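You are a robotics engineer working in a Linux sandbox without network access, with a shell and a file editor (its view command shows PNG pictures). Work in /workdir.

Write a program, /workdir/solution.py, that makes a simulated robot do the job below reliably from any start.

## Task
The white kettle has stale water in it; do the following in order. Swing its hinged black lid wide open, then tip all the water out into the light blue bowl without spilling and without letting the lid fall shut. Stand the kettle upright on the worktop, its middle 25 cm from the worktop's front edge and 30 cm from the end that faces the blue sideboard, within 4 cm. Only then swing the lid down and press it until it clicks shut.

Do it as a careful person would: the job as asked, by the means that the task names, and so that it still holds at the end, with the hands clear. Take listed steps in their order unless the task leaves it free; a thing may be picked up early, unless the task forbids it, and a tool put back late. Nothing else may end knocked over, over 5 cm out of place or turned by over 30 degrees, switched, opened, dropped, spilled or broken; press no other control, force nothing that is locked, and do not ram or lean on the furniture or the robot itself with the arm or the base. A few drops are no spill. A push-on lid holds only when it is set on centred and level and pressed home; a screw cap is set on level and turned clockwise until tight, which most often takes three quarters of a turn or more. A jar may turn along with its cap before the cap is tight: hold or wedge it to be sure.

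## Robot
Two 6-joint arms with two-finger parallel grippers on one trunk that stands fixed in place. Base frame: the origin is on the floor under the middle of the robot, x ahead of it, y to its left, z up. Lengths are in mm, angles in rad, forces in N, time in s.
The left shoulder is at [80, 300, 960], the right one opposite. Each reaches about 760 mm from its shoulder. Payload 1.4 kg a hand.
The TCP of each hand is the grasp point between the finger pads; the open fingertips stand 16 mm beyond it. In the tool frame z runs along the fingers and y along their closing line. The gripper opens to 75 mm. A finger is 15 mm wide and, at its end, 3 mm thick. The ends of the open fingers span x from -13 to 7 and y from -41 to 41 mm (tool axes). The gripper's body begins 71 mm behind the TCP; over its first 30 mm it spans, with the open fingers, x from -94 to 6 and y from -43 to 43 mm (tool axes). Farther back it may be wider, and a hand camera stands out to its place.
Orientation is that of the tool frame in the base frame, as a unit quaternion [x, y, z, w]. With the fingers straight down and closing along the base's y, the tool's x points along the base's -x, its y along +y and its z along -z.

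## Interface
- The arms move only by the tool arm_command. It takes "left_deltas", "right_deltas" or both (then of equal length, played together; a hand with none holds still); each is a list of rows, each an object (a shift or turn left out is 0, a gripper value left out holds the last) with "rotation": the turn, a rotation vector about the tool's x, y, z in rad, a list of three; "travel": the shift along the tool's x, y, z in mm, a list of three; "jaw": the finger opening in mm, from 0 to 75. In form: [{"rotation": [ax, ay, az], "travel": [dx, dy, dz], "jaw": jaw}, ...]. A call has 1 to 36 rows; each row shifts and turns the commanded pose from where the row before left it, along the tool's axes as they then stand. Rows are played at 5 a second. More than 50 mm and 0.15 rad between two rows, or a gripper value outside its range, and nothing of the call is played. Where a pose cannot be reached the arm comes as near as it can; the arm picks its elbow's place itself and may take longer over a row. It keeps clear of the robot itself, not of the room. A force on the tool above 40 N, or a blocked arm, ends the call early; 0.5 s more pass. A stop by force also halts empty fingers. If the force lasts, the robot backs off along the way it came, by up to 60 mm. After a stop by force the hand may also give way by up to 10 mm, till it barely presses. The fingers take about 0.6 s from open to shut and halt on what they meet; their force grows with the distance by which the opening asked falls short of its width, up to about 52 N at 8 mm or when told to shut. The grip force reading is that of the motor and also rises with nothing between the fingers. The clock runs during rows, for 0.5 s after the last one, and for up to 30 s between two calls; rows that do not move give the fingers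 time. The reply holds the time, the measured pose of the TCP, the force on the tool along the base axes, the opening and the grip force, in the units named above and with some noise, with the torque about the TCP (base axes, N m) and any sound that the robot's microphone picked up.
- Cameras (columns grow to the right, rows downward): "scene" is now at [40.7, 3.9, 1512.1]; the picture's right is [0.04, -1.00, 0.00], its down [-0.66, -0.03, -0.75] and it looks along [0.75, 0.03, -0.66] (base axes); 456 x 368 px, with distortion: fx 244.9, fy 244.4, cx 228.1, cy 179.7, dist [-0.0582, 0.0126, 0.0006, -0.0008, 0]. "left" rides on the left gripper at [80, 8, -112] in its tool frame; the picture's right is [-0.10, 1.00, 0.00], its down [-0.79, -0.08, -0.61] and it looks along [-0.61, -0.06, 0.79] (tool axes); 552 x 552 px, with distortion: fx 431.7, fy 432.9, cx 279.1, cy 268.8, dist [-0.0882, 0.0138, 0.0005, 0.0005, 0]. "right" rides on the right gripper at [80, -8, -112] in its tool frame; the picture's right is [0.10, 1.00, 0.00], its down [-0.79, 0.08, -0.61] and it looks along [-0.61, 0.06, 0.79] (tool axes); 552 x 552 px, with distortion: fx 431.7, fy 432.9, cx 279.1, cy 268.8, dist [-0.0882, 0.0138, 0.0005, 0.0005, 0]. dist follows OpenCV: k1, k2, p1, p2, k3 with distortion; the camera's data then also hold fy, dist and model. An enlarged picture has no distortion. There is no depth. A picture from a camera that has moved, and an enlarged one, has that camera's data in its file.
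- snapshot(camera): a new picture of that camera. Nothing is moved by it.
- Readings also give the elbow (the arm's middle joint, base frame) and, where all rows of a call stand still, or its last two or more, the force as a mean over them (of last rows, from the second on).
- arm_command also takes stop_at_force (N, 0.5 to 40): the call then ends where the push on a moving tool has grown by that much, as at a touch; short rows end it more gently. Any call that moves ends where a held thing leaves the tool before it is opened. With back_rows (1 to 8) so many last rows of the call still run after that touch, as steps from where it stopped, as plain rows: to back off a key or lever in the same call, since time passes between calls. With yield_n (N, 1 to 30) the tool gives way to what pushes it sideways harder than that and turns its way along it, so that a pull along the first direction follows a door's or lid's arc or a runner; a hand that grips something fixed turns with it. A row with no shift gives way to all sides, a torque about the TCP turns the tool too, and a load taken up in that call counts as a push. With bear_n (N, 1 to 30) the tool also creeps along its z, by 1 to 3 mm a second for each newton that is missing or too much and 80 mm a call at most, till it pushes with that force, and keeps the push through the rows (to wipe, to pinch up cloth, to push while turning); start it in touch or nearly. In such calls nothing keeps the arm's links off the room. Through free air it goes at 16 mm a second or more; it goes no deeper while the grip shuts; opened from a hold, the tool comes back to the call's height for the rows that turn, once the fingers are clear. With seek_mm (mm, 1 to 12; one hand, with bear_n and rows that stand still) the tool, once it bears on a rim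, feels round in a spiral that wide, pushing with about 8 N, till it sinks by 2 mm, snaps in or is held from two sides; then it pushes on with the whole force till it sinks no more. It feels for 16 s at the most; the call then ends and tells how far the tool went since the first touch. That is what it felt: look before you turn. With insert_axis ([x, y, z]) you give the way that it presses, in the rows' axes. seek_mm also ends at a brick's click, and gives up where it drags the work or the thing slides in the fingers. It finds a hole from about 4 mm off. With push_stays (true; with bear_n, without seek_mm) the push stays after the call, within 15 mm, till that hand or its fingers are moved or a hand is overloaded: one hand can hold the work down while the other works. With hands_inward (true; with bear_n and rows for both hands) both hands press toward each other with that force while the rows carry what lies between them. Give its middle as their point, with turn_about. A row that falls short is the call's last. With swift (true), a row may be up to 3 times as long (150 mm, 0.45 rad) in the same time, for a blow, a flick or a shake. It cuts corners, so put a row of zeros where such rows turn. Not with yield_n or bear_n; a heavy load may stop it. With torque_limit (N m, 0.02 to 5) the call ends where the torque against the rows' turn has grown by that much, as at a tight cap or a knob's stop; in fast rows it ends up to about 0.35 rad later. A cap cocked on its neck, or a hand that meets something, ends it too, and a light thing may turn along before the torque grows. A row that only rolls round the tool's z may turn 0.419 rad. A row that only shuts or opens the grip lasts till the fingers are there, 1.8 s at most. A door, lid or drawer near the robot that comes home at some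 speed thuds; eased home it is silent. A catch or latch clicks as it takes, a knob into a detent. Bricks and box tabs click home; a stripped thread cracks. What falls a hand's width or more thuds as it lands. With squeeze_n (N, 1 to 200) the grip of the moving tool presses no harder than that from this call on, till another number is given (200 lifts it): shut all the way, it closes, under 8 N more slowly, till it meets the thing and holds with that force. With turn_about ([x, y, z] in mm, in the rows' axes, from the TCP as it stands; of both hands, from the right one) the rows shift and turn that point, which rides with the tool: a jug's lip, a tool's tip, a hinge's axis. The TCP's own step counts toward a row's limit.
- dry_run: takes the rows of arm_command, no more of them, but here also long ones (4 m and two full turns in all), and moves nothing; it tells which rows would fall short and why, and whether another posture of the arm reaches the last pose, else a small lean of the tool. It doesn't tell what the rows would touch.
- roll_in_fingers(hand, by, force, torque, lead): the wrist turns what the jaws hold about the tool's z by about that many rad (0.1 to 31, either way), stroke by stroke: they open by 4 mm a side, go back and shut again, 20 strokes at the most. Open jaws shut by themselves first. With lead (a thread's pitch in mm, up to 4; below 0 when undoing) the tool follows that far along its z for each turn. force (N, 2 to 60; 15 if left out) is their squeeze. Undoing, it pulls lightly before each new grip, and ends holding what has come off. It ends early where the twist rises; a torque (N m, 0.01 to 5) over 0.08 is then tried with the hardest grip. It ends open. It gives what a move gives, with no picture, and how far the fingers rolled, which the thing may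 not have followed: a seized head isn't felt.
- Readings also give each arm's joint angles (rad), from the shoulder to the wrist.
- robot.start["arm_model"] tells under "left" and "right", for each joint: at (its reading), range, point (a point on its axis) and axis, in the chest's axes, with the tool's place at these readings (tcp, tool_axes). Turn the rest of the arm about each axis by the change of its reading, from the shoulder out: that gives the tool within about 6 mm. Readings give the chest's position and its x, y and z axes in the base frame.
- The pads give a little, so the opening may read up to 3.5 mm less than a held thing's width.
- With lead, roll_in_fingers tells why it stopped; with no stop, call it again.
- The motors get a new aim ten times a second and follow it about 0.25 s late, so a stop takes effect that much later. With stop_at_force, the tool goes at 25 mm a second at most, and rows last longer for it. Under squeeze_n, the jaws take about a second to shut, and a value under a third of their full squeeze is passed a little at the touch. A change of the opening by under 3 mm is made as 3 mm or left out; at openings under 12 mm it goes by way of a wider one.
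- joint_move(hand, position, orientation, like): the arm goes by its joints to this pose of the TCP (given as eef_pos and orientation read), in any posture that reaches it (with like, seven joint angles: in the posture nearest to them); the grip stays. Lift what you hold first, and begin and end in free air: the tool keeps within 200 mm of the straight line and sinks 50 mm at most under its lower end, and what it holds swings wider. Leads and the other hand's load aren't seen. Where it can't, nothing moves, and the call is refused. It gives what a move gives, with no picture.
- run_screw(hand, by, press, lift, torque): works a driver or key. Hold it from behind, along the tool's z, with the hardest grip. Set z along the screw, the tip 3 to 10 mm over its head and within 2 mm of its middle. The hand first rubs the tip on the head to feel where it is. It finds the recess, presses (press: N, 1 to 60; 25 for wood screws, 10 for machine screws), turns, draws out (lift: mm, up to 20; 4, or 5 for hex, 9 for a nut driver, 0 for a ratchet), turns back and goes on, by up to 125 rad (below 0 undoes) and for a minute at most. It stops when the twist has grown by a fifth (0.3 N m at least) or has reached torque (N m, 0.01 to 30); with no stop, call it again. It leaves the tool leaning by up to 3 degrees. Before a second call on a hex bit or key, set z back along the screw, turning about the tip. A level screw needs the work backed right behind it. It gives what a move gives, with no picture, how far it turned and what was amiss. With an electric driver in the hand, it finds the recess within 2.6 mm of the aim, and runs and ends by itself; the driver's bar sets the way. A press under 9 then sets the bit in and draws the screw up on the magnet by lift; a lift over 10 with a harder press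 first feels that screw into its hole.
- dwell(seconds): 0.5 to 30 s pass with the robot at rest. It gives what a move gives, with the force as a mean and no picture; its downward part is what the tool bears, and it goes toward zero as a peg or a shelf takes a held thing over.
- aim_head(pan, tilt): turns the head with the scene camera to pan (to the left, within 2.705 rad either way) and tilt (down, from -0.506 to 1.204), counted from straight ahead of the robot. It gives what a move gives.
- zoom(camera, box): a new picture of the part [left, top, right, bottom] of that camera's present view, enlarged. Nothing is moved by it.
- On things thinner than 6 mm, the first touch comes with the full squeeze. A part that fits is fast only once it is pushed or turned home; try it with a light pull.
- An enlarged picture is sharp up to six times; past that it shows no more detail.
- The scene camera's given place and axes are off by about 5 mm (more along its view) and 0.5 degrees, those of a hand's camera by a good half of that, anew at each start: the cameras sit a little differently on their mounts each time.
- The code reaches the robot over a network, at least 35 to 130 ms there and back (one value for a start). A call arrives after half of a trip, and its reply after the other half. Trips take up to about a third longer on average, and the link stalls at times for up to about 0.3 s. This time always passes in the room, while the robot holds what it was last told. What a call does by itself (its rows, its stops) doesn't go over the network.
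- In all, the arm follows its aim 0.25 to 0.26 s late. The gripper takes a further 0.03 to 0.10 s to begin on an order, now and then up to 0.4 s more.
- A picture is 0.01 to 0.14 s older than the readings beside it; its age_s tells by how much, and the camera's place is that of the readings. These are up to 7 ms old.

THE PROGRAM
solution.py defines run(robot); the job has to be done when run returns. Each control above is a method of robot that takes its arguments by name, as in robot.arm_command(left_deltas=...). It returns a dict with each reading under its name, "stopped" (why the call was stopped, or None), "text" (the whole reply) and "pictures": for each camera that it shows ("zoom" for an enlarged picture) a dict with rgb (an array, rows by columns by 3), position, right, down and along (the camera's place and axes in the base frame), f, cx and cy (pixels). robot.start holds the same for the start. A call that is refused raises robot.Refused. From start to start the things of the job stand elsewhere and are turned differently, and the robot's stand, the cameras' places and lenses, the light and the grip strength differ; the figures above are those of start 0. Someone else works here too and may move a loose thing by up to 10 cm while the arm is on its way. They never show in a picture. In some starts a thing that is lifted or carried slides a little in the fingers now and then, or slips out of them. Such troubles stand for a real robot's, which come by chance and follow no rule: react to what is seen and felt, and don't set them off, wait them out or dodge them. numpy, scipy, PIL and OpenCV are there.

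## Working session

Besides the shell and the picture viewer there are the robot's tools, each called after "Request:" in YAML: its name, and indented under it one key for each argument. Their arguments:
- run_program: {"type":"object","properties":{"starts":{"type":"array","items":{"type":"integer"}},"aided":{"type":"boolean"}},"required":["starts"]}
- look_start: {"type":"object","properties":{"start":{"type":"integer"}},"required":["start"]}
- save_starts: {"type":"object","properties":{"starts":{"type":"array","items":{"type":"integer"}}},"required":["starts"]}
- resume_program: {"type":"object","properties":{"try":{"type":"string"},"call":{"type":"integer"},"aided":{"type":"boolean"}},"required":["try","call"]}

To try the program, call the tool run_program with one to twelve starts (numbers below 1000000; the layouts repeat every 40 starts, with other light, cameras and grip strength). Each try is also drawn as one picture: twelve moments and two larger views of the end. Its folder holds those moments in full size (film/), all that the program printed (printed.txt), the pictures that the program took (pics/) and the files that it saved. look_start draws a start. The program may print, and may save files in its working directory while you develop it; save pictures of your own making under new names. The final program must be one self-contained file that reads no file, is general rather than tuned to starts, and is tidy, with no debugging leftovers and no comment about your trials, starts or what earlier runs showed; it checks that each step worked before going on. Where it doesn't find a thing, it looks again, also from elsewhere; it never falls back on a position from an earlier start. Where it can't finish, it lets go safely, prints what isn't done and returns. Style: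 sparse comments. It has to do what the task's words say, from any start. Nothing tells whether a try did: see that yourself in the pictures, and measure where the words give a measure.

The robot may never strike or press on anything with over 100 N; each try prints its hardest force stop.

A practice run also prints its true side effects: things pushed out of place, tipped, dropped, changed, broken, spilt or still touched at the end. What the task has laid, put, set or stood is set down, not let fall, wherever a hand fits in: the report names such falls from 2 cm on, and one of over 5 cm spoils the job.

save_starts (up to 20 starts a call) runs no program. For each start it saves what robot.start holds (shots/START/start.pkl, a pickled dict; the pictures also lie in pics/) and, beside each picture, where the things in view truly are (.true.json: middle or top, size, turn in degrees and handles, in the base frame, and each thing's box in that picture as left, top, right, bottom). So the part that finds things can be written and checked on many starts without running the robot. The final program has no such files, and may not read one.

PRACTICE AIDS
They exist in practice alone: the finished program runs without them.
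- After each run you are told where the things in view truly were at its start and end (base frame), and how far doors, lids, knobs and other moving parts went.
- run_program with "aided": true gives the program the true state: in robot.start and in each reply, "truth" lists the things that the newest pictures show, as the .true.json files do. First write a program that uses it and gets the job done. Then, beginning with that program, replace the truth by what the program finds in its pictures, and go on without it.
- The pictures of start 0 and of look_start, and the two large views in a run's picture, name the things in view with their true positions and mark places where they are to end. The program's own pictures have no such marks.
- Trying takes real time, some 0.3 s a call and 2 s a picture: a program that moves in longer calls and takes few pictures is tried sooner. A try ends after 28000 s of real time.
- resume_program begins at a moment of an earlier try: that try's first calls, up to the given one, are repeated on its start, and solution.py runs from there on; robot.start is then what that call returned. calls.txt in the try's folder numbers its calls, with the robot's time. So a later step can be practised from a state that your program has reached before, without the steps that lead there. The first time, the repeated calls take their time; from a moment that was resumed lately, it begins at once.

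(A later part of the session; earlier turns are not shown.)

```bash
cd /workdir && cat dev/exp13.py && cat dev/mkexp.py && cat dev/lib.py && grep -n "lean\|LEAN\|tilt" runs/021_start13/printed.txt | head -30; tail -130 runs/021_start13/printed.txt | cut -c1-190
```

```text
def _pour(self):
    arm, scene = self.arms["right"], self.scene
    self.take_up(arm, POUR_GRASP)
    self.bring(arm, scene.over("right", scene.kettle, arm.grasp))
    self.watch(arm)
    bowl=np.array([560,-200,940.]); bowl[:2]=np.minimum(scene.bowl[:2],[620,0])
    P=lambda ln,th: pouring(bowl,80*DEG,ln*DEG,0,th*DEG)
    self.bring(arm,P(0,20)); self.watch(arm)
    self.bring(arm,P(0,40)); self.watch(arm)
    for ln in (30,40,50,0):
        self.bring(arm,P(ln,65 if ln else 40),pace=0.8); lidinfo(arm); time.sleep(10); self.watch(arm); lidinfo(arm)
    for th in (45,50,54,58,62,66,72):
        self.bring(arm,P(0,th),pace=0.6); self.close_up(bowl+100*Z,250); a0=lidinfo(arm); time.sleep(29); self.close_up(bowl+100*Z,250)
        if lidinfo(arm)<a0-0.35: break
    raise KeyboardInterrupt
Job.pour=_pour
_run0=_run
def run(robot):
    try: _run0(robot)
    except KeyboardInterrupt: pass
"""mkexp.py RUN CALL EXPFILE : solution.py = src + state of the arms at that call + experiment"""
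import sys,re,pickle,glob,numpy as np
run,call,exp=sys.argv[1],int(sys.argv[2]),sys.argv[3]
L=pickle.load(open(run+'/log.pkl','rb'))
nums=[int(m) for m in re.findall(r'^   #(\d+) ',open(run+'/printed.txt').read(),re.M)]
st={}
for n,m in zip(nums,L['moves']):
    if n<=call: st[m['h']]={k:np.array(m[k]).tolist() for k in ('aim','cmd','load','load_at')}
src=''.join(open(f).read() for f in sorted(glob.glob('/workdir/src/[a-z]_*.py')))
src+=f'''
STATE={st!r}
def resumed(robot):
    job=Job(robot); DEV['n']={call}
    for t in robot.start.get('truth',[]): DEV['truth'][t['name']]=t
    for h,s in STATE.items():
        a=job.arms[h]; a.aim,a.command,a.load,a.load_at=np.array(s['aim']),np.array(s['cmd']),s['load'],np.array(s['load_at'])
        a.trim=inverse(h,a.command)[0]-inverse(h,a.aim)[0]+a.load*sag(h,a.aim,a.load_at)
    job.turn_head(VIEWS[0]) if False else None
    job.view=VIEWS[0]; job.turn_head(VIEWS[0])
    return job
def lidinfo(arm=None):
    K=_trueK(); g=-K[2,:3]; a=82*DEG; out=f"TRUE tilt {{tilt_of(K)/DEG:.0f}} lean {{np.degrees(np.arctan2(g[1],-g[0])):.0f}} tau {{-g[0]*np.sin(a)-g[2]*np.cos(a):.3f}} lid {{DEV['truth']['kettle lid']['now']}}"
    if arm: z=(np.linalg.inv(K)@arm.pose)[:3,2]; out+=f" beta {{np.degrees(np.arctan2(z[1],z[0]))%360-90:.1f}} pitch {{-np.degrees(np.arcsin(z[2])):.1f}}"
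    print(out); return DEV['truth']['kettle lid']['now']
'''+open(exp).read().replace('def run(','def _run(')
open('/workdir/solution.py','w').write(src)
import pickle,sys,json,glob,os
for f in sorted(glob.glob('/workdir/src/[a-y]_*.py')): exec(compile(open(f).read(),f,'exec'))
np.set_printoptions(precision=3,suppress=True,linewidth=200)
def sheet(ims,cols,w=456,out='/workdir/view/a.png'):
    ims=[cv2.resize(i,(w,int(i.shape[0]*w/i.shape[1])),interpolation=cv2.INTER_AREA if i.shape[1]>w else cv2.INTER_CUBIC) for i in ims]
    while len(ims)%cols: ims.append(ims[0]*0)
    rows=[]
    for r in range(len(ims)//cols):
        g=ims[r*cols:r*cols+cols]; h=max(i.shape[0] for i in g)
        rows.append(np.hstack([np.pad(i,((0,h-i.shape[0]),(0,0),(0,0))) for i in g]))
    cv2.imwrite(out,np.vstack(rows))
def trueK(tr):
    tr=tr if isinstance(tr,dict) else {t['name']:t for t in tr}
    k=tr['kettle']; l=tr['kettle lid']
    if k['tilt']==0 and k['centre'][2]<1010:
        R=rot(Z,np.radians(k['yaw'])); c=(np.array(k['centre'])-28*R[:,0]+np.array(l['pivot'])-58*R[:,0])/2; c[2]=910
        return pose(R,c)
    A=np.array([[28,0,98.],[58,0,199],[58,100,199],[121.7,0,113]]); B=np.array([k['centre'],l['pivot'],np.array(l['pivot'])+100*unit(np.array(l['axis'])),k['handles'][0]],float)
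    R=Rotation.align_vectors(B-B.mean(0),A-A.mean(0))[0].as_matrix()
    return pose(R,B.mean(0)-R@A.mean(0))
def canvas(pic,sc=2,tag=''):
    im=(255*(pic['rgb'][:,:,::-1]/255.)**0.7).astype(np.uint8)
    if 'hidden' in pic: im[pic['hidden'],2]=np.minimum(255,im[pic['hidden'],2].astype(int)+60)
    im=cv2.resize(im,None,fx=sc,fy=sc,interpolation=cv2.INTER_CUBIC); cv2.putText(im,str(tag),(5,25),0,.4*sc,(0,0,255),2); return im
def dots(im,pic,pts,col=(0,255,0)):
    sc=im.shape[1]/pic['rgb'].shape[1]
    for u,v in project(pic,pts):
        if abs(u)<2000 and abs(v)<2000: cv2.circle(im,(int(((u+.5)*sc-.5)*8),int(((v+.5)*sc-.5)*8)),10,col,-1,cv2.LINE_AA,3)
    return im
def draw(im,pic,K,lid,col=(0,255,0)):
    return dots(im,pic,move(K,np.vstack([outline(K,lid,pic['position'])[0],[LIP]])),col)
def readT(r,h): return pose(Rotation.from_quat(r[h+'_orientation']).as_matrix(),r[h+'_eef_pos'])
def shots():
    for s in range(40):
        if not os.path.exists(f'/workdir/shots/{s}/start.pkl'): continue
        t=json.load(open(f'/workdir/shots/{s}/pics/000_scene.true.json'))
        if isinstance(t,dict): t=t.get('things',t)
        yield s,pickle.load(open(f'/workdir/shots/{s}/start.pkl','rb')),{x['name']:x for x in t}
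130:TRUE tilt 58 lean -29 tau 0.808 lid 81.0 beta 38.7 pitch -43.6
132:TRUE tilt 58 lean -29 tau 0.810 lid 81.0 beta 38.4 pitch -43.6
139:TRUE tilt 64 lean -40 tau 0.746 lid 81.1 beta 38.3 pitch -43.3
141:TRUE tilt 64 lean -40 tau 0.743 lid 81.1 beta 38.6 pitch -43.3
147:TRUE tilt 63 lean -36 tau 0.776 lid 81.1 beta 37.6 pitch -43.4
149:TRUE tilt 63 lean -36 tau 0.776 lid 81.1 beta 37.6 pitch -43.4
174:TRUE tilt 41 lean 2 tau 0.754 lid 81.1 beta 38.6 pitch -45.2
176:TRUE tilt 42 lean 2 tau 0.761 lid 81.1 beta 38.0 pitch -45.3
180:TRUE tilt 44 lean 3 tau 0.791 lid 81.1 beta 38.4 pitch -44.8
181:TRUE tilt 44 lean 2 tau 0.792 lid 81.0 beta 38.5 pitch -45.0
185:TRUE tilt 49 lean 1 tau 0.835 lid 81.0 beta 38.7 pitch -44.0
186:TRUE tilt 49 lean 1 tau 0.841 lid 81.0 beta 38.3 pitch -44.3
190:TRUE tilt 52 lean 1 tau 0.868 lid 81.0 beta 38.4 pitch -43.3
191:TRUE tilt 52 lean -0 tau 0.870 lid 80.9 beta 38.5 pitch -43.1
195:TRUE tilt 56 lean -1 tau 0.897 lid 80.9 beta 39.1 pitch -42.8
196:TRUE tilt 56 lean -1 tau 0.899 lid 80.9 beta 39.1 pitch -42.8
200:TRUE tilt 60 lean -1 tau 0.924 lid 80.9 beta 39.6 pitch -42.5
201:TRUE tilt 59 lean -1 tau 0.923 lid 80.6 beta 39.5 pitch -42.4
205:TRUE tilt 63 lean -1 tau 0.945 lid 80.6 beta 39.9 pitch -42.2
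206:TRUE tilt 63 lean -1 tau 0.945 lid -0.0 beta 39.9 pitch -42.1
   #74 t125 r 0r p[ 594  -78 1197] e[1 0 2][0 0 0] ld1.18 lag142 F[ 9  5 -9] w24.0 | z112 t31 ln42 lid81.4 b32 p-46
   #75 t126 r 0r p[ 592  -95 1205] e[-2  0  7][ 0 -1  0] ld1.17 lag137 F[ 8  6 -9] w24.0 | z120 t31 ln43 lid81.4 b32 p-46
   #76 t127 r 0r p[ 594 -110 1206] e[0 0 5][ 0 -1  0] ld1.16 lag139 F[ 9  7 -9] w24.0 | z121 t31 ln42 lid81.4 b32 p-46
   #77 t128 r 0r p[ 593 -126 1210] e[0 0 6][ 0 -1  0] ld1.14 lag137 F[11  6 -9] w24.0 | z123 t30 ln41 lid81.4 b32 p-46
   #78 t129 r 0r p[ 593 -141 1210] e[-1  0  4][ 0 -1  0] ld1.13 lag138 F[ 5  2 -9] w24.0 | z124 t31 ln41 lid81.4 b32 p-46
   #79 t130 r 0r p[ 594 -158 1213] e[-1 -1  4][ 0 -1  0] ld1.12 lag138 F[ 9  3 -7] w24.0 | z126 t31 ln40 lid81.4 b32 p-46
   #80 t130 r 0r p[ 593 -172 1216] e[-1  0  4][ 0 -1  0] ld1.11 lag137 F[ 7  2 -8] w24.0 | z129 t31 ln40 lid81.4 b33 p-47
   #81 t131 r 0r p[ 593 -188 1218] e[-1 -1  4][ 0 -1  0] ld1.10 lag136 F[  6   3 -10] w24.0 | z131 t32 ln39 lid81.4 b32 p-47
   #82 t132 r 0r p[ 594 -204 1218] e[ 0 -1  1][0 0 0] ld1.09 lag138 F[10  2 -8] w24.0 | z130 t32 ln38 lid81.4 b32 p-47
   #83 t133 r 0r p[ 594 -219 1222] e[0 0 2][0 0 0] ld1.09 lag136 F[ 5  2 -9] w24.0 | z134 t32 ln38 lid81.4 b32 p-47
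   #84 t134 r 0r p[ 595 -234 1223] e[0 0 1][0 0 0] ld1.08 lag135 F[ 6  1 -9] w24.0 | z135 t32 ln37 lid81.4 b32 p-47
   #85 t135 r 0r p[ 593 -251 1227] e[-2 -2  2][0 0 0] ld1.07 lag132 F[ 9  1 -9] w24.0 | z138 t32 ln37 lid81.4 b32 p-47
   #86 t136 r 0r p[ 594 -265 1224] e[ 0  0 -3][0 0 0] ld1.07 lag134 F[  5   0 -10] w24.0 | z136 t33 ln37 lid81.4 b33 p-47
   #87 t136 r 0r p[ 594 -281 1223] e[ 0 -1 -6][0 1 0] ld1.07 lag137 F[  1   1 -12] w24.0 | z135 t33 ln36 lid81.4 b33 p-47
   #88 t137 r 0r p[ 594 -296 1222] e[ -1   0 -10][0 1 0] ld1.08 lag139 F[ -3   1 -15] w24.0 | z134 t34 ln36 lid81.4 b32 p-47
   #89 t138 r 0r p[ 592 -311 1232] e[-2  0 -2][0 0 0] ld1.09 lag131 F[ -1   2 -15] w24.0 | z144 t33 ln35 lid81.4 b33 p-46
   #90 t139 r 0r p[ 590 -326 1239] e[-4  0  2][0 0 0] ld1.08 lag124 F[ -3   0 -15] w24.0 | z150 t33 ln34 lid81.4 b33 p-47
   #91 t140 r 0r p[ 587 -341 1246] e[-7  0  6][ 0 -1  0] ld1.09 lag115 F[ -8   0 -16] w24.0 | z157 t32 ln33 lid81.4 b33 p-46
   #92 t141 r 0r p[ 588 -355 1249] e[-6  2  7][ 0 -1  0] ld1.09 lag109 F[ -3   1 -13] w24.0 | z160 t32 ln33 lid81.4 b33 p-46
   #93 t142 r 0r p[ 591 -372 1245] e[-3  0  0][0 0 0] ld1.09 lag111 F[ -5   3 -11] w24.0 | z156 t33 ln32 lid81.3 b33 p-46
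   #94 t143 r 0r p[ 591 -387 1248] e[-2  0  1][0 0 0] ld1.09 lag106 F[-10   5 -17] w24.0 | z159 t33 ln32 lid81.3 b34 p-46
   #95 t143 r 0r p[ 592 -402 1252] e[-2  1  3][0 0 0] ld1.09 lag101 F[-10   3 -15] w24.0 | z163 t33 ln31 lid81.3 b33 p-46
   #96 t144 r 0r p[ 592 -417 1252] e[-1  1  0][0 0 0] ld1.09 lag99 F[ -6   3 -14] w24.0 | z162 t34 ln30 lid81.3 b33 p-46
   #97 t145 r 0r p[ 592 -433 1256] e[-1  0  1][0 0 0] ld1.10 lag94 F[ -8   4 -16] w24.0 | z166 t34 ln30 lid81.3 b33 p-46
   #98 t146 r 0r p[ 593 -448 1256] e[ 0  1 -1][0 0 0] ld1.10 lag93 F[ -8   5 -16] w24.0 | z166 t34 ln29 lid81.3 b33 p-46
   #99 t147 r 0r p[ 592 -464 1258] e[ 0 -1 -2][0 0 0] ld1.10 lag91 F[ -9   6 -16] w24.0 | z168 t34 ln30 lid81.3 b33 p-46
   #100 t148 r 0r p[ 592 -479 1261] e[ 0  0 -1][0 0 0] ld1.11 lag87 F[ -7   5 -14] w24.0 | z170 t34 ln28 lid81.3 b33 p-46
   #101 t149 r 0r p[ 592 -494 1263] e[ 0  0 -1][0 0 0] ld1.12 lag85 F[ -7   6 -15] w24.0 | z172 t34 ln27 lid81.3 b33 p-45
   #102 t150 r 0r p[ 591 -509 1268] e[-1  0  1][0 0 0] ld1.12 lag80 F[ -8   6 -16] w24.0 | z176 t35 ln26 lid81.3 b34 p-46
  watch K(561,-476,168 y-103 t30) lip-bowl [-93. -28. 299.] shares [0.64, 0.55, 0.52] moved [ 16  -8 -29][-6 11 -7] | true (538,-478,176 y-106 t35) err [-8 10  3][ 0 -6  7] lid 81.3
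   #104 t153 r 0r p[ 592 -505 1264] e[-1  0  1][0 0 0] ld1.12 lag77 F[ -2   2 -12] w24.0 | z171 t35 ln23 lid81.3 b33 p-45
   #105 t154 r 0r p[ 593 -501 1266] e[-1  1  5][ 0 -1  0] ld1.13 lag73 F[ 6 -4 -6] w24.0 | z169 t36 ln18 lid81.3 b34 p-45
   #106 t155 r 0r p[ 593 -498 1262] e[-2  0  5][0 0 0] ld1.12 lag71 F[-2  1 -8] w24.0 | z165 t37 ln15 lid81.3 b34 p-46
   #107 t156 r 0r p[ 594 -494 1257] e[-2  0  4][0 0 0] ld1.11 lag71 F[ -3   1 -10] w24.0 | z158 t39 ln12 lid81.2 b34 p-45
   #108 t157 r 0r p[ 595 -491 1251] e[-1  0  3][0 0 0] ld1.11 lag71 F[ 5 -4 -6] w24.0 | z151 t40 ln9 lid81.2 b34 p-45
   #109 t158 r 0r p[ 595 -488 1246] e[-1 -1  2][0 0 0] ld1.11 lag70 F[ 2 -1 -7] w24.0 | z146 t42 ln7 lid81.2 b33 p-46
  watch K(563,-505,144 y-104 t41) lip-bowl [-99. -28. 237.] shares [0.63, 0.55, 0.54] moved [ 8 -8 -3][ 0  4 -7] | true (556,-506,146 y-104 t42) err [ 3  1 -2][ 0 -1  0] lid 81.2
   #111 t162 r 0r p[ 598 -488 1224] e[  7  -5 -21][1 2 0] ld1.11 lag93 F[ 4 -5 -8] w24.0 | z123 t42 ln8 lid81.1 b33 p-45
   #112 t163 r 0r p[ 590 -480 1232] e[  6  -3 -14][1 2 1] ld1.14 lag93 F[ 7 -4 -8] w24.0 | z130 t44 ln3 lid81.1 b33 p-45
   #113 t163 r 0r p[ 582 -473 1236] e[  3  -1 -10][0 1 1] ld1.16 lag94 F[  8  -5 -11] w23.8 | z133 t45 ln-0 lid81.1 b34 p-45
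   #114 t164 r 0r p[ 576 -466 1239] e[ 2  1 -6][0 1 1] ld1.18 lag94 F[ 8 -6 -8] w23.8 | z137 t46 ln-3 lid81.1 b35 p-45
   #115 t165 r 0r p[ 571 -461 1240] e[ 3  0 -5][0 1 1] ld1.19 lag98 F[  5  -5 -10] w23.5 | z137 t47 ln-5 lid81.1 b35 p-45
   #116 t166 r 0r p[ 564 -455 1242] e[ 1  1 -2][0 0 0] ld1.20 lag97 F[ 8 -5 -8] w23.2 | z140 t48 ln-8 lid81.0 b35 p-45
   #117 t167 r 0r p[ 558 -450 1243] e[ 0  0 -1][0 0 0] ld1.21 lag98 F[  0   1 -10] w23.0 | z141 t48 ln-10 lid81.0 b37 p-45
   #118 t168 r 0r p[ 554 -444 1241] e[ 1  0 -1][0 0 0] ld1.21 lag100 F[ 7 -5 -8] w23.0 | z139 t49 ln-13 lid81.0 b37 p-45
   #119 t169 r 0r p[ 548 -438 1242] e[0 1 1][-1  0  0] ld1.21 lag100 F[ 6 -5 -9] w22.8 | z140 t50 ln-15 lid81.0 b38 p-44
   #120 t170 r 0r p[ 542 -433 1241] e[-1  2  2][0 0 0] ld1.21 lag101 F[ 7 -5 -8] w22.5 | z140 t50 ln-17 lid81.0 b38 p-44
   #121 t170 r 0r p[ 538 -428 1239] e[-1  1  2][-1  0  0] ld1.21 lag102 F[10 -7 -8] w22.5 | z139 t51 ln-19 lid81.0 b38 p-44
   #122 t171 r 0r p[ 534 -423 1235] e[0 1 0][0 0 1] ld1.21 lag105 F[ 6 -4 -7] w22.5 | z137 t53 ln-21 lid81.0 b38 p-44
   #123 t172 r 0r p[ 530 -418 1234] e[0 1 2][0 0 0] ld1.21 lag105 F[ 5 -4 -9] w22.5 | z138 t54 ln-23 lid81.0 b39 p-44
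   #124 t173 r 0r p[ 525 -413 1230] e[0 1 1][0 0 0] ld1.21 lag107 F[ 8 -6 -9] w22.5 | z135 t55 ln-25 lid81.0 b39 p-44
   #125 t174 r 0r p[ 521 -408 1228] e[0 1 2][0 0 0] ld1.21 lag107 F[ 4 -2 -8] w22.5 | z137 t57 ln-27 lid81.0 b38 p-44
   #126 t175 r 0r p[ 518 -404 1224] e[0 0 1][0 0 0] ld1.20 lag109 F[  5  -4 -10] w22.5 | z135 t58 ln-29 lid81.0 b39 p-44
TRUE tilt 58 lean -29 tau 0.808 lid 81.0 beta 38.7 pitch -43.6
  watch K(543,-484,133 y-146 t59) lip-bowl [-109.    7.  175.] shares [0.6] moved [-2 27  1][6 0 1] | true (540,-483,133 y-145 t58) err [ 2  0 -3][-1  0  0] lid 81.0
TRUE tilt 58 lean -29 tau 0.810 lid 81.0 beta 38.4 pitch -43.6
   #128 t186 r 0r p[ 512 -404 1220] e[ 1 -1 -2][1 1 0] ld1.20 lag109 F[ 5 -3 -9] w22.5 | z131 t58 ln-29 lid81.0 b38 p-44
   #129 t187 r 0r p[ 508 -403 1220] e[ 1 -1 -2][1 1 0] ld1.22 lag111 F[ 6 -3 -8] w22.5 | z134 t60 ln-32 lid81.0 b38 p-44
   #130 t188 r 0r p[ 503 -402 1220] e[ 1  0 -2][1 1 0] ld1.23 lag112 F[  1  -3 -11] w22.5 | z136 t61 ln-34 lid81.0 b39 p-44
   #131 t188 r 0r p[ 497 -402 1220] e[ 0 -1  0][0 0 0] ld1.24 lag112 F[ 6 -2 -7] w22.5 | z139 t62 ln-36 lid81.0 b38 p-43
   #132 t189 r 0r p[ 493 -400 1218] e[ 0  0 -1][1 0 0] ld1.25 lag114 F[ 6 -3 -8] w22.5 | z141 t63 ln-38 lid81.0 b38 p-43
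   #133 t190 r 0r p[ 488 -399 1216] e[ 0  1 -2][0 0 0] ld1.26 lag115 F[  6  -3 -10] w22.5 | z141 t64 ln-40 lid81.1 b38 p-43
TRUE tilt 64 lean -40 tau 0.746 lid 81.1 beta 38.3 pitch -43.3
  watch K(531,-502,140 y-162 t64) lip-bowl [-108.  -13.  168.] shares [0.7] moved [ 0  6 -1][0 0 1] | true (527,-503,141 y-162 t64) err [ 2  2 -2][0 1 1] lid 81.1
TRUE tilt 64 lean -40 tau 0.743 lid 81.1 beta 38.6 pitch -43.3
   #135 t201 r 0r p[ 481 -398 1215] e[-1 -1  1][0 0 0] ld1.27 lag113 F[ 4 -3 -6] w22.5 | z143 t64 ln-42 lid81.1 b38 p-44
   #136 t202 r 0r p[ 482 -398 1200] e[  5  -3 -11][2 3 0] ld1.26 lag113 F[ 2 -2 -8] w22.5 | z125 t64 ln-41 lid81.1 b38 p-43
   #137 t203 r 0r p[ 481 -400 1187] e[  9  -7 -21][3 6 0] ld1.31 lag110 F[ 3 -2 -9] w22.5 | z109 t63 ln-39 lid81.1 b38 p-43
   #138 t204 r 0r p[ 481 -400 1173] e[ 14  -9 -31][ 4  9 -1] ld1.42 lag106 F[ 0  0 -8] w22.5 | z94 t63 ln-37 lid81.1 b38 p-44
   #139 t205 r 0r p[ 480 -400 1159] e[ 19 -12 -41][ 6 12 -1] ld1.56 lag103 F[ 0 -1 -7] w22.5 | z80 t63 ln-36 lid81.1 b38 p-43
TRUE tilt 63 lean -36 tau 0.776 lid 81.1 beta 37.6 pitch -43.4
  watch K(507,-497,76 y-164 t62) lip-bowl [-111.  -20.  110.] shares [0.72] moved [2 1 1][0 0 0] | true (502,-499,79 y-165 t63) err [ 4  3 -1][1 0 0] lid 81.1
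TRUE tilt 63 lean -36 tau 0.776 lid 81.1 beta 37.6 pitch -43.4
   #141 t216 r 0r p[ 483 -404 1158] e[ 18 -10 -47][ 6 11 -1] ld1.60 lag110 F[ -4   4 -10] w22.5 | z75 t61 ln-34 lid81.1 b38 p-43
   #142 t217 r 0r p[ 486 -407 1167] e[ 16  -9 -42][ 6 10 -1] ld1.60 lag106 F[ -4   4 -11] w22.5 | z81 t59 ln-34 lid81.1 b38 p-43
   #143 t218 r 0r p[ 489 -410 1174] e[ 15  -7 -38][6 9 1] ld1.60 lag104 F[ -7   6 -11] w22.5 | z87 t59 ln-33 lid81.1 b37 p-43
   #144 t219 r 0r p[ 491 -412 1182] e[ 12  -4 -34][5 8 1] ld1.60 lag101 F[ -4   4 -12] w22.5 | z94 t58 ln-33 lid81.1 b38 p-44
   #145 t220 r 0r p[ 495 -416 1189] e[ 11  -3 -31][5 7 1] ld1.60 lag100 F[ -3   4 -11] w22.5 | z99 t57 ln-32 lid81.1 b38 p-44
   #146 t220 r 0r p[ 496 -419 1199] e[  7  -1 -24][4 5 1] ld1.60 lag96 F[ -5   5 -10] w22.5 | z109 t56 ln-32 lid81.1 b38 p-44
   #147 t221 r 0r p[ 499 -422 1205] e[  5   1 -20][3 4 1] ld1.60 lag96 F[ -4   4 -11] w22.5 | z115 t56 ln-32 lid81.1 b38 p-44
   #148 t222 r 0r p[ 502 -426 1213] e[  3   2 -15][2 2 1] ld1.60 lag95 F[ -4   5 -11] w22.5 | z122 t56 ln-31 lid81.1 b37 p-44
   #149 t223 r 0r p[ 505 -430 1225] e[ 0  2 -7][1 0 1] ld1.60 lag92 F[ -6   7 -12] w22.5 | z134 t56 ln-32 lid81.1 b38 p-44
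   #150 t224 r 0r p[ 507 -433 1233] e[-4  5 -1][-1 -1  1] ld1.58 lag92 F[ -7   7 -12] w22.5 | z141 t55 ln-31 lid81.1 b38 p-44
   #151 t225 r 0r p[ 512 -437 1239] e[-6  5  3][-2 -2  1] ld1.55 lag92 F[ -3   5 -11] w22.5 | z147 t55 ln-32 lid81.1 b38 p-44
   #152 t226 r 0r p[ 517 -442 1245] e[-6  6  7][-2 -3  1] ld1.50 lag89 F[ -5   6 -12] w22.5 | z152 t55 ln-30 lid81.1 b38 p-44
   #153 t226 r 0r p[ 526 -448 1245] e[-4  4  4][-1 -2  1] ld1.43 lag88 F[ -6   7 -13] w22.5 | z149 t53 ln-28 lid81.1 b38 p-44
   #154 t227 r 0r p[ 533 -454 1245] e[-3  2  3][-1 -2  0] ld1.38 lag86 F[ -6   8 -13] w22.5 | z147 t52 ln-24 lid81.1 b38 p-44
   #155 t228 r 0r p[ 541 -460 1244] e[-2  2  0][ 0 -1  0] ld1.34 lag86 F[ -7   9 -15] w22.5 | z144 t50 ln-21 lid81.1 b38 p-44
   #156 t229 r 0r p[ 548 -465 1246] e[-1  1  1][ 0 -1  0] ld1.32 lag83 F[ -5   6 -13] w22.5 | z145 t49 ln-19 lid81.1 b38 p-44
   #157 t230 r 0r p[ 556 -470 1246] e[0 0 0][0 0 0] ld1.30 lag83 F[ -8   9 -13] w22.5 | z144 t48 ln-17 lid81.0 b38 p-44
   #158 t231 r 0r p[ 563 -475 1246] e[ 0  0 -1][0 0 0] ld1.29 lag82 F[ -9  10 -14] w22.5 | z143 t47 ln-14 lid81.0 b38 p-45
   #159 t232 r 0r p[ 570 -480 1247] e[ 0  0 -1][0 0 0] ld1.28 lag80 F[ -6   7 -14] w22.5 | z144 t46 ln-11 lid81.0 b38 p-45
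   #160 t233 r 0r p[ 577 -483 1248] e[-1  1  0][0 0 0] ld1.27 lag78 F[ -2   3 -11] w22.5 | z144 t45 ln-9 lid81.0 b39 p-45
   #161 t234 r 0r p[ 584 -489 1248] e[-1 -1 -1][0 0 0] ld1.27 lag77 F[ -7   9 -13] w22.5 | z143 t44 ln-6 lid81.0 b38 p-45
   #162 t234 r 0r p[ 592 -493 1248] e[ 0 -1 -1][0 0 0] ld1.26 lag76 F[-10  11 -15] w22.5 | z144 t43 ln-4 lid81.0 b38 p-45
   #163 t235 r 0r p[ 600 -496 1248] e[ 0  0 -1][0 0 0] ld1.26 lag74 F[ 1  0 -8] w22.5 | z143 t42 ln-1 lid81.1 b38 p-45
   #164 t236 r 0r p[ 607 -501 1247] e[ 0 -1 -2][0 0 0] ld1.26 lag74 F[-11  15 -16] w22.5 | z143 t41 ln2 lid81.1 b39 p-45
TRUE tilt 41 lean 2 tau 0.754 lid 81.1 beta 38.6 pitch -45.2
  watch K(582,-516,145 y-101 t42) lip-bowl [-107.  -32.  238.] shares [0.66] moved [  0 -12   1][-2  0  0] | true (581,-522,144 y-101 t42) err [-4  7  1][ 0 -1  1] lid 81.1
TRUE tilt 42 lean 2 tau 0.761 lid 81.1 beta 38.0 pitch -45.3
   #166 t247 r 0r p[ 613 -501 1231] e[  4  -7 -13][0 1 0] ld1.26 lag88 F[ 11 -15  -8] w22.5 | z126 t43 ln2 lid81.1 b39 p-45
   #167 t248 r 0r p[ 614 -493 1229] e[  5  -5 -10][0 0 0] ld1.27 lag89 F[ 13 -16  -7] w22.5 | z124 t44 ln2 lid81.1 b38 p-45
   #168 t249 r 0r p[ 613 -486 1228] e[ 2 -3 -6][0 0 0] ld1.28 lag87 F[ 13 -14  -6] w22.5 | z124 t44 ln2 lid81.1 b39 p-45
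TRUE tilt 44 lean 3 tau 0.791 lid 81.1 beta 38.4 pitch -44.8
TRUE tilt 44 lean 2 tau 0.792 lid 81.0 beta 38.5 pitch -45.0
   #171 t279 r 0r p[ 614 -482 1230] e[ 3 -3 -6][0 0 0] ld1.28 lag89 F[  6  -7 -10] w22.5 | z127 t46 ln2 lid81.0 b39 p-45
   #172 t280 r 0r p[ 614 -478 1230] e[ 3 -2 -7][0 0 0] ld1.30 lag91 F[ 11 -11  -6] w22.5 | z128 t47 ln1 lid81.0 b39 p-44
   #173 t281 r 0r p[ 612 -473 1235] e[ 0 -1 -2][0 0 0] ld1.29 lag87 F[11 -9 -8] w22.5 | z135 t49 ln1 lid81.0 b39 p-44
TRUE tilt 49 lean 1 tau 0.835 lid 81.0 beta 38.7 pitch -44.0
TRUE tilt 49 lean 1 tau 0.841 lid 81.0 beta 38.3 pitch -44.3
   #176 t311 r 0r p[ 614 -470 1229] e[ 2 -1 -9][0 1 0] ld1.27 lag95 F[  2  -2 -14] w22.5 | z130 t50 ln2 lid81.0 b39 p-44
   #177 t312 r 0r p[ 613 -467 1233] e[ 0  0 -5][0 1 0] ld1.30 lag94 F[  5  -5 -12] w22.5 | z136 t51 ln1 lid81.0 b38 p-44
   #178 t313 r 0r p[ 613 -464 1236] e[ 0  0 -3][0 0 0] ld1.32 lag94 F[  2  -3 -12] w22.5 | z140 t52 ln1 lid81.0 b38 p-43
TRUE tilt 52 lean 1 tau 0.868 lid 81.0 beta 38.4 pitch -43.3
TRUE tilt 52 lean -0 tau 0.870 lid 80.9 beta 38.5 pitch -43.1
   #181 t343 r 0r p[ 612 -459 1242] e[-2  2  2][0 0 1] ld1.32 lag89 F[  7  -6 -10] w22.5 | z147 t53 ln-0 lid80.9 b39 p-43
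   #182 t344 r 0r p[ 611 -454 1246] e[-4  3  6][0 0 1] ld1.32 lag85 F[ -3   1 -14] w22.5 | z153 t54 ln0 lid80.9 b39 p-43
   #183 t345 r 0r p[ 611 -451 1246] e[-4  3  6][ 0 -1  1] ld1.30 lag83 F[ -2   1 -14] w22.5 | z155 t56 ln-1 lid80.9 b39 p-43
TRUE tilt 56 lean -1 tau 0.897 lid 80.9 beta 39.1 pitch -42.8
TRUE tilt 56 lean -1 tau 0.899 lid 80.9 beta 39.1 pitch -42.8
   #186 t375 r 0r p[ 607 -446 1256] e[-8  5 15][-1 -1  0] ld1.28 lag72 F[-10   6 -17] w22.5 | z168 t57 ln-2 lid80.9 b40 p-43
   #187 t376 r 0r p[ 611 -444 1250] e[-5  4 10][ 0 -1  0] ld1.27 lag74 F[-12   6 -19] w22.5 | z163 t58 ln-1 lid80.9 b40 p-42
   #188 t377 r 0r p[ 613 -442 1249] e[-4  2  9][ 0 -1  0] ld1.27 lag73 F[ -4   2 -12] w22.5 | z164 t60 ln-1 lid80.9 b40 p-43
TRUE tilt 60 lean -1 tau 0.924 lid 80.9 beta 39.6 pitch -42.5
TRUE tilt 59 lean -1 tau 0.923 lid 80.6 beta 39.5 pitch -42.4
   #191 t407 r 0r p[ 614 -439 1246] e[-3  2  5][0 0 0] ld1.25 lag74 F[-10   5 -18] w22.5 | z163 t61 ln-1 lid80.6 b40 p-43
   #192 t408 r 0r p[ 617 -436 1245] e[-2  1  4][0 0 0] ld1.25 lag73 F[ -7   3 -15] w22.5 | z154 t61 ln0 lid80.6 b40 p-42
   #193 t409 r 0r p[ 616 -433 1242] e[-3  1  1][0 0 0] ld1.24 lag73 F[ -7   3 -13] w22.5 | z160 t63 ln-0 lid80.6 b40 p-42
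TRUE tilt 63 lean -1 tau 0.945 lid 80.6 beta 39.9 pitch -42.2
TRUE tilt 63 lean -1 tau 0.945 lid -0.0 beta 39.9 pitch -42.1
```

```bash
cd /workdir && head -78 runs/021_start13/printed.txt | cut -c1-200; ls runs/021_start13 runs/021_start13/film; cat /tmp/t6.py
```

```text
   #1 t2 l 6r p[ 250  329 1047] e[ 0 -1 -3][0 0 0] ld0.00 lag3 F[-1 -2 -3] w75.0
   #2 t5 l 14r p[ 273  552 1130] e[ 1 -1  0][0 0 0] ld0.00 lag1 F[ 2 -1  0] w75.0
   #3 t6 l 0r p[ 273  552 1130] e[ 1 -1  0][0 0 0] ld0.00 lag1 F[2 0 2] w75.0
   #4 t8 r 6r p[ 251 -331 1046] e[ 1 -1 -4][0 1 0] ld0.00 lag4 F[ 0  1 -3] w75.0
   #5 t12 r 14r p[ 272 -552 1129] e[ 0  0 -1][0 1 0] ld0.00 lag1 F[1 0 3] w75.0
   #6 t12 r 0r p[ 272 -552 1129] e[ 0  0 -1][0 1 0] ld0.00 lag1 F[ 1 -1  2] w75.0
  find_worktop [426. 344.] score 0.69 0.5
  find_bowl [ 725. -297.] score 0.48 [721.0, -295.0, 951.0]
LOOK K(634,66,0 y162 t0) lid 0 shares [0.85, 0.6, 0.58] goal [679.  46.] off 62 ready -8.29 | true (632,70,0 y162 t0) lid -0.0
TWIST left(634,66,0 y-120 t0)
   #10 t26 l 24r p[ 601  182 1140] e[0 3 3][0 0 1] ld0.00 lag4 F[-4  0 -1] w75.0
  hand fit share 0.58 moved [ 5  5 -3][0 2 1] lid -0
   #12 t27 l 4r p[ 626  130 1138] e[-2  2  4][0 0 0] ld0.00 lag5 F[-11   0  -4] w75.0
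  hand fit share 0.54 moved [-1 -1  0][0 0 0] lid 0
   #14 t29 l 4r p[ 640   93 1137] e[-2  3  6][ 0 -1  0] ld0.00 lag7 F[-5  1  0] w45.0
   #15 t30 l 4r p[ 653   68 1133] e[1 0 3][0 0 0] ld0.00 lag8 F[4 0 2] w45.0
   #16 t32 l 1r p[ 651   66 1132] e[-1 -1  2][0 0 0] ld0.00 lag8 F[-8  1  1] w22.5
   #17 t39 l 32r p[ 641   79 1133] e[-2 -3  2][ 0  0 -1] ld0.00 lag7 F[-6  4  0] w22.5
   #18 t40 l 4r p[ 641   79 1133] e[0 0 0][0 0 0] ld0.00 lag1 F[-3  2  0] w22.5
   #19 t41 l 1r p[ 641   80 1133] e[0 0 0][0 0 0] ld0.00 lag1 F[-2  0 -1] w44.5
   #20 t43 l 6r p[ 545   62 1131] e[ 3 -1 -5][1 1 0] ld0.00 lag6 F[ 4 -4  2] w44.5
   #21 t45 l 6r p[ 459   44 1274] e[ 5 -3 -6][1 1 0] ld0.00 lag8 F[ 4 -3  3] w44.5
   #22 t50 l 24r p[ 274  553 1132] e[2 0 2][0 0 0] ld0.00 lag3 F[3 2 4] w44.5
   #23 t51 l 0r p[ 273  553 1130] e[1 0 0][0 0 0] ld0.00 lag1 F[1 0 3] w44.5
  find_bowl [ 725. -297.] score 0.49 [721.0, -295.0, 951.0]
LOOK K(643,69,0 y-121 t0) lid 0 shares [0.82, 0.63, 0.62] goal [679.  46.] off 45 ready 1.00 | true (642,69,0 y-121 t0) lid -0.0
OPEN_LID 
   #26 t61 l 20r p[ 541  152 1138] e[0 3 1][0 0 0] ld0.00 lag3 F[-6  2 -3] w74.5
  hand fit share 0.65 moved [9 1 2][-1  0  2] lid -0
   #28 t62 l 4r p[ 598  119 1138] e[-3  1  2][0 0 0] ld0.00 lag4 F[-5  2 -2] w74.5
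  hand fit share 0.54 moved [-1 -2  1][0 0 0] lid -0
   #30 t64 l 4r p[ 633   98 1139] e[-2  2  2][ 0 -1  0] ld0.00 lag4 F[-10   3  -3] w41.5
   #31 t66 l 4r p[ 657   84 1137] e[0 1 2][0 0 0] ld0.00 lag5 F[-10   4  -4] w41.5
   #32 t67 l 1r p[ 656   82 1138] e[-1 -2  3][0 0 0] ld0.00 lag6 F[-4  1 -1] w21.8
   #33 t71 l 17r p[ 642   49 1177] e[ 3 -4 -3][-1  1 -1] ld0.00 lag3 F[1 1 0] w21.0
   #34 t75 l 17r p[ 613    1 1186] e[ 2 -4 -3][-1  1 -1] ld0.00 lag2 F[1 1 0] w20.8
   #35 t77 l 4r p[ 614    2 1186] e[0 0 0][0 0 0] ld0.00 lag1 F[ 0 -2  0] w20.8
   #36 t78 l 1r p[ 614    1 1186] e[0 0 0][0 0 0] ld0.00 lag1 F[0 0 0] w44.8
   #37 t80 l 6r p[ 528   48 1182] e[ 3  0 -5][0 1 0] ld0.00 lag6 F[ 7 -4  2] w44.8
   #38 t86 l 27r p[ 274  554 1132] e[2 1 2][0 0 0] ld0.00 lag3 F[1 1 1] w44.8
   #39 t87 l 0r p[ 274  554 1132] e[2 1 2][0 0 0] ld0.00 lag3 F[2 2 0] w44.8
  find_bowl [ 724. -297.] score 0.48 [721.0, -295.0, 951.0]
LOOK K(650,67,0 y-121 t0) lid 82 shares [0.85, 0.73, 0.71] goal [679.  46.] off 37 ready 1.69 | true (649,67,0 y-121 t0) lid 81.9
TAKE_UP 
   #42 t96 r 26r p[ 479  -17 1059] e[ 1 -2  3][0 0 0] ld0.00 lag4 F[-3 -5  1] w75.0
  hand fit share 0.59 moved [-4  3  5][-2 -1  0] lid 82
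   #44 t98 r 4r p[ 530  -28 1062] e[-2 -1  2][0 0 0] ld0.00 lag3 F[-4 -3  0] w75.0
  hand fit share 0.57 moved [ 0 -1 -1][0 0 0] lid 82
   #46 t100 r 4r p[ 568  -37 1062] e[-3 -1  3][ 1 -1  0] ld0.00 lag4 F[-6 -4 -2] w55.0
   #47 t101 r 4r p[ 595  -40 1059] e[-1  1  1][0 0 1] ld0.00 lag6 F[-7 -2 -1] w55.0
   #48 t102 r 1r p[ 594  -41 1053] e[-2  0 -5][-3  2  1] ld0.00 lag5 F[-4 -2  0] w24.2
   #49 t103 r 0r p[ 595  -40 1055] e[-2  0 -5][-3  2  1] ld0.11 lag18 F[0 1 0] w24.0 | z5 t4 ln140 lid82.0 b25 p2
   #50 t104 r 0r p[ 595  -41 1055] e[-1  0 -6][-3  2  1] ld0.22 lag34 F[-6 -3 -4] w24.0 | z5 t4 ln140 lid81.9 b25 p2
   #51 t105 r 0r p[ 595  -41 1056] e[-1  0 -7][-4  3  1] ld0.33 lag49 F[-5 -3 -2] w24.0 | z5 t4 ln134 lid81.9 b25 p2
   #52 t106 r 0r p[ 596  -41 1058] e[ 0  0 -7][-4  3  1] ld0.44 lag64 F[-6 -4 -8] w24.0 | z4 t4 ln128 lid81.9 b25 p2
   #53 t106 r 0r p[ 596  -41 1059] e[ 0 -1 -7][-4  3  1] ld0.56 lag80 F[-8 -6 -8] w24.0 | z4 t3 ln126 lid81.9 b25 p2
   #54 t107 r 0r p[ 597  -41 1065] e[ 1  0 -4][-3  2  1] ld0.67 lag91 F[ -7  -6 -10] w24.0 | z7 t6 ln98 lid81.9 b25 p-2
   #55 t108 r 0r p[ 599  -41 1069] e[ 3  0 -1][-2  1  0] ld0.78 lag103 F[-10  -8 -10] w24.2 | z10 t8 ln90 lid81.9 b26 p-5
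   #56 t109 r 0r p[ 600  -39 1078] e[4 1 6][-1  1  0] ld0.89 lag111 F[ -8  -6 -12] w24.2 | z17 t13 ln80 lid81.8 b26 p-11
   #57 t110 r 0r p[ 602  -39 1083] e[ 6  1 10][0 0 0] ld1.00 lag123 F[ -6  -4 -12] w24.2 | z21 t17 ln76 lid81.8 b26 p-15
   #58 t111 r 0r p[ 602  -39 1084] e[5 2 7][0 0 0] ld1.01 lag123 F[ -2  -2 -14] w24.2 | z21 t17 ln77 lid81.8 b26 p-15
   #59 t112 r 0r p[ 602  -38 1083] e[5 2 4][0 0 0] ld1.01 lag124 F[ -3  -4 -12] w24.0 | z21 t17 ln76 lid81.8 b27 p-15
   #60 t112 r 0r p[ 601  -38 1084] e[5 2 2][0 0 0] ld1.01 lag125 F[  5   3 -10] w24.0 | z22 t17 ln77 lid81.8 b27 p-15
   #61 t113 r 0r p[ 600  -39 1086] e[4 2 1][0 0 0] ld1.01 lag126 F[  3   3 -10] w24.2 | z23 t18 ln75 lid81.8 b27 p-16
   #62 t114 r 0r p[ 599  -40 1086] e[ 3  1 -2][0 0 0] ld1.00 lag128 F[  0   0 -13] w24.0 | z24 t19 ln76 lid81.8 b27 p-16
  watch K(622,74,26 y-126 t18) lip-bowl [  0. 410. 208.] shares [0.76, 0.67, 0.45] moved [ 28 -23 -17][ 7 16 -5] | true (621,74,24 y-128 t19) err [-4  1  4][ 1 -1  2] lid 81.8
   #64 t117 r 0r p[ 598  -39 1096] e[ 2  1 -7][-1  2  0] ld1.00 lag131 F[  6   4 -10] w24.2 | z28 t22 ln65 lid81.7 b28 p-21
   #65 t118 r 0r p[ 597  -36 1110] e[ 2  2 -8][-1  2  0] ld1.03 lag136 F[  2   0 -11] w24.2 | z35 t28 ln54 lid81.5 b30 p-29
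   #66 t119 r 0r p[ 596  -35 1123] e[ 1  1 -9][-1  2  0] ld1.05 lag140 F[  6   3 -13] w24.0 | z44 t26 ln51 lid81.5 b30 p-30
   #67 t120 r 0r p[ 596  -33 1137] e[ 2  2 -9][-1  1  0] ld1.08 lag144 F[  4   3 -10] w24.0 | z59 t23 ln51 lid81.5 b30 p-30
   #68 t121 r 0r p[ 594  -34 1155] e[ 0  1 -5][-1  1  0] ld1.10 lag143 F[ 8  6 -9] w24.0 | z75 t21 ln49 lid81.5 b30 p-29
   #69 t122 r 0r p[ 593  -32 1167] e[ 0  1 -7][-1  1  0] ld1.12 lag148 F[ -1  -3 -12] w24.0 | z85 t18 ln44 lid81.6 b30 p-29
   #70 t122 r 0r p[ 593  -31 1180] e[ 0  1 -8][-1  1  0] ld1.14 lag152 F[  1   0 -11] w24.0 | z97 t16 ln41 lid81.6 b30 p-29
  watch K(616,60,102 y-122 t10) lip-bowl [-32. 435. 284.] shares [0.65] moved [ -1   0 -25][-2  9 -1] | true (611,59,97 y-126 t16) err [-19   6  15][ 1 -6  5] lid 81.6
   #72 t124 r 0r p[ 593  -48 1190] e[0 0 0][-1  0  0] ld1.16 lag141 F[13 10 -8] w24.2 | z106 t24 ln44 lid81.6 b31 p-38
   #73 t124 r 0r p[ 592  -64 1196] e[-1  0  4][0 0 0] ld1.17 lag139 F[10  7 -9] w24.0 | z112 t31 ln42 lid81.4 b32 p-46
   #74 t125 r 0r p[ 594  -78 1197] e[1 0 2][0 0 0] ld1.18 lag142 F[ 9  5 -9] w24.0 | z112 t31 ln42 lid81.4 b32 p-46
   #75 t126 r 0r p[ 592  -95 1205] e[-2  0  7][ 0 -1  0] ld1.17 lag137 F[ 8  6 -9] w24.0 | z120 t31 ln43 lid81.4 b32 p-46
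runs/021_start13:
calls.txt
film
film.png
log.pkl
pics
printed.txt
solution.py

runs/021_start13/film:
00_0s.png
01_14s.png
02_45s.png
03_61s.png
04_86s.png
05_108s.png
06_127s.png
07_158s.png
08_200s.png
09_246s.png
10_374s.png
11_438s.png
exec(open('/workdir/dev/lib.py').read())
L=pickle.load(open(sys.argv[1]+'/log.pkl','rb'))
import re
# index moves by call number
nums=[int(m) for m in re.findall(r'^   #(\d+) ',open(sys.argv[1]+'/printed.txt').read(),re.M)]
M=dict(zip(nums,L['moves']))
for f in L['fits']:
    if f['tries'][0]['search']!=15 or f['true'] is None: continue
    m=M[max(n for n in nums if n<f['n'])]; K=f['true']; G=np.linalg.inv(K)@m['pose']
    g=-K[2,:3]; a=82*DEG; tau=-g[0]*np.sin(a)-g[2]*np.cos(a)
    z=G[:3,2]
    print(f['n'],m['h'][0],'tilt',round(tilt_of(K)/DEG),'lean',round(np.degrees(np.arctan2(g[1],-g[0]))),'tau %.3f'%tau,'lid',f['truth']['kettle lid']['now'],'beta %.1f'%(np.degrees(np.arctan2(z[1],z[0]))%360-90),'pitch %.1f'%(-np.degrees(np.arcsin(z[2]))),'roll %.1f'%np.degrees(np.arcsin(G[2,1])),'tcp',G[:3,3].round())
```

```bash
cd /workdir && python3 /tmp/t6.py runs/021_start13 | head -8; python3 /tmp/t6.py runs/016_start21 | head -20; ls runs/021_start13/pics | head -40; head -60 runs/021_start13/calls.txt | cut -c1-150 | tail -22
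```

```text
63 r tilt 19 lean 76 tau 0.210 lid 81.8 beta 27.2 pitch -16.2 roll -5.9 tcp [115.   4. 153.]
71 r tilt 16 lean 42 tau 0.337 lid 81.6 beta 30.2 pitch -29.4 roll -2.2 tcp [116.   9. 156.]
103 r tilt 35 lean 26 tau 0.619 lid 81.3 beta 33.6 pitch -45.5 roll -3.7 tcp [106.  14. 160.]
110 r tilt 42 lean 7 tau 0.759 lid 81.2 beta 33.1 pitch -45.5 roll -3.7 tcp [106.  16. 162.]
127 r tilt 58 lean -29 tau 0.810 lid 81.0 beta 38.4 pitch -43.6 roll -10.3 tcp [117.  24. 159.]
134 r tilt 64 lean -40 tau 0.743 lid 81.1 beta 38.6 pitch -43.3 roll -10.4 tcp [119.  26. 158.]
140 r tilt 63 lean -36 tau 0.776 lid 81.1 beta 37.6 pitch -43.4 roll -9.8 tcp [119.  25. 156.]
165 r tilt 42 lean 2 tau 0.761 lid 81.1 beta 38.0 pitch -45.3 roll -9.4 tcp [109.  18. 162.]
36 r tilt 2 lean 77 tau 0.148 lid 81.8 beta 17.8 pitch 5.4 roll -2.2 tcp [118.  19. 126.]
39 r tilt 2 lean 40 tau 0.163 lid 81.8 beta 13.7 pitch 5.0 roll -2.8 tcp [118.  18. 127.]
42 r tilt 1 lean -119 tau 0.129 lid 81.8 beta 13.5 pitch 5.3 roll -3.0 tcp [119.  19. 125.]
45 r tilt 20 lean 5 tau 0.474 lid 81.5 beta 13.4 pitch 3.9 roll -3.9 tcp [110.  15. 123.]
47 r tilt 43 lean 2 tau 0.775 lid 81.1 beta 13.8 pitch 3.4 roll -3.7 tcp [110.  16. 126.]
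49 r tilt 60 lean 0 tau 0.927 lid 80.9 beta 14.4 pitch 3.0 roll -4.2 tcp [110.  17. 128.]
51 r tilt 72 lean 0 tau 0.985 lid 80.8 beta 14.0 pitch 3.0 roll -4.6 tcp [110.  18. 128.]
53 r tilt 82 lean -1 tau 1.000 lid 80.7 beta 13.9 pitch 2.8 roll -4.9 tcp [110.  18. 129.]
55 r tilt 90 lean -1 tau 0.990 lid 0.1 beta 13.8 pitch 2.6 roll -4.9 tcp [111.  19. 129.]
57 r tilt 97 lean 0 tau 0.967 lid 0.1 beta 13.9 pitch 2.1 roll -5.4 tcp [111.  19. 130.]
59 r tilt 101 lean 12 tau 0.924 lid 0.2 beta 14.1 pitch 2.9 roll -5.4 tcp [114.  19. 129.]
61 r tilt 107 lean 12 tau 0.887 lid 0.3 beta 13.6 pitch 2.5 roll -5.9 tcp [115.  19. 128.]
64 r tilt 23 lean 24 tau 0.481 lid -0.0 beta 14.2 pitch 3.7 roll -2.7 tcp [113.  15. 124.]
68 r tilt 1 lean -117 tau 0.135 lid -0.0 beta 13.3 pitch 4.0 roll -2.9 tcp [119.  18. 126.]
71 r tilt 1 lean 23 tau 0.155 lid -0.0 beta 10.8 pitch 5.3 roll -3.5 tcp [121.  18. 128.]
000_left.json
000_left.png
000_right.json
000_right.png
000_scene.json
000_scene.png
010_scene.json
010_scene.png
011_zoom.json
011_zoom.png
014_left.json
014_left.png
016_left.json
016_left.png
031_scene.json
031_scene.png
032_zoom.json
032_zoom.png
035_left.json
035_left.png
037_left.json
037_left.png
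051_scene.json
051_scene.png
052_zoom.json
052_zoom.png
055_right.json
055_right.png
057_right.json
057_right.png
078_zoom.json
078_zoom.png
087_zoom.json
087_zoom.png
123_zoom.json
123_zoom.png
131_zoom.json
131_zoom.png
149_zoom.json
149_zoom.png
39 86.7 s joint_move
40 86.8 s snapshot
41 87.1 s zoom
42 96.1 s arm_command
43 96.2 s snapshot
44 98.0 s arm_command
45 98.1 s snapshot
46 99.7 s arm_command
47 101.2 s arm_command
48 102.2 s arm_command
49 103.0 s joint_move
50 103.9 s joint_move
51 104.7 s joint_move
52 105.6 s joint_move
53 106.4 s joint_move
54 107.2 s joint_move
55 108.1 s joint_move
56 108.9 s joint_move
57 109.8 s joint_move
58 110.6 s joint_move
59 111.5 s joint_move
60 112.3 s joint_move
```

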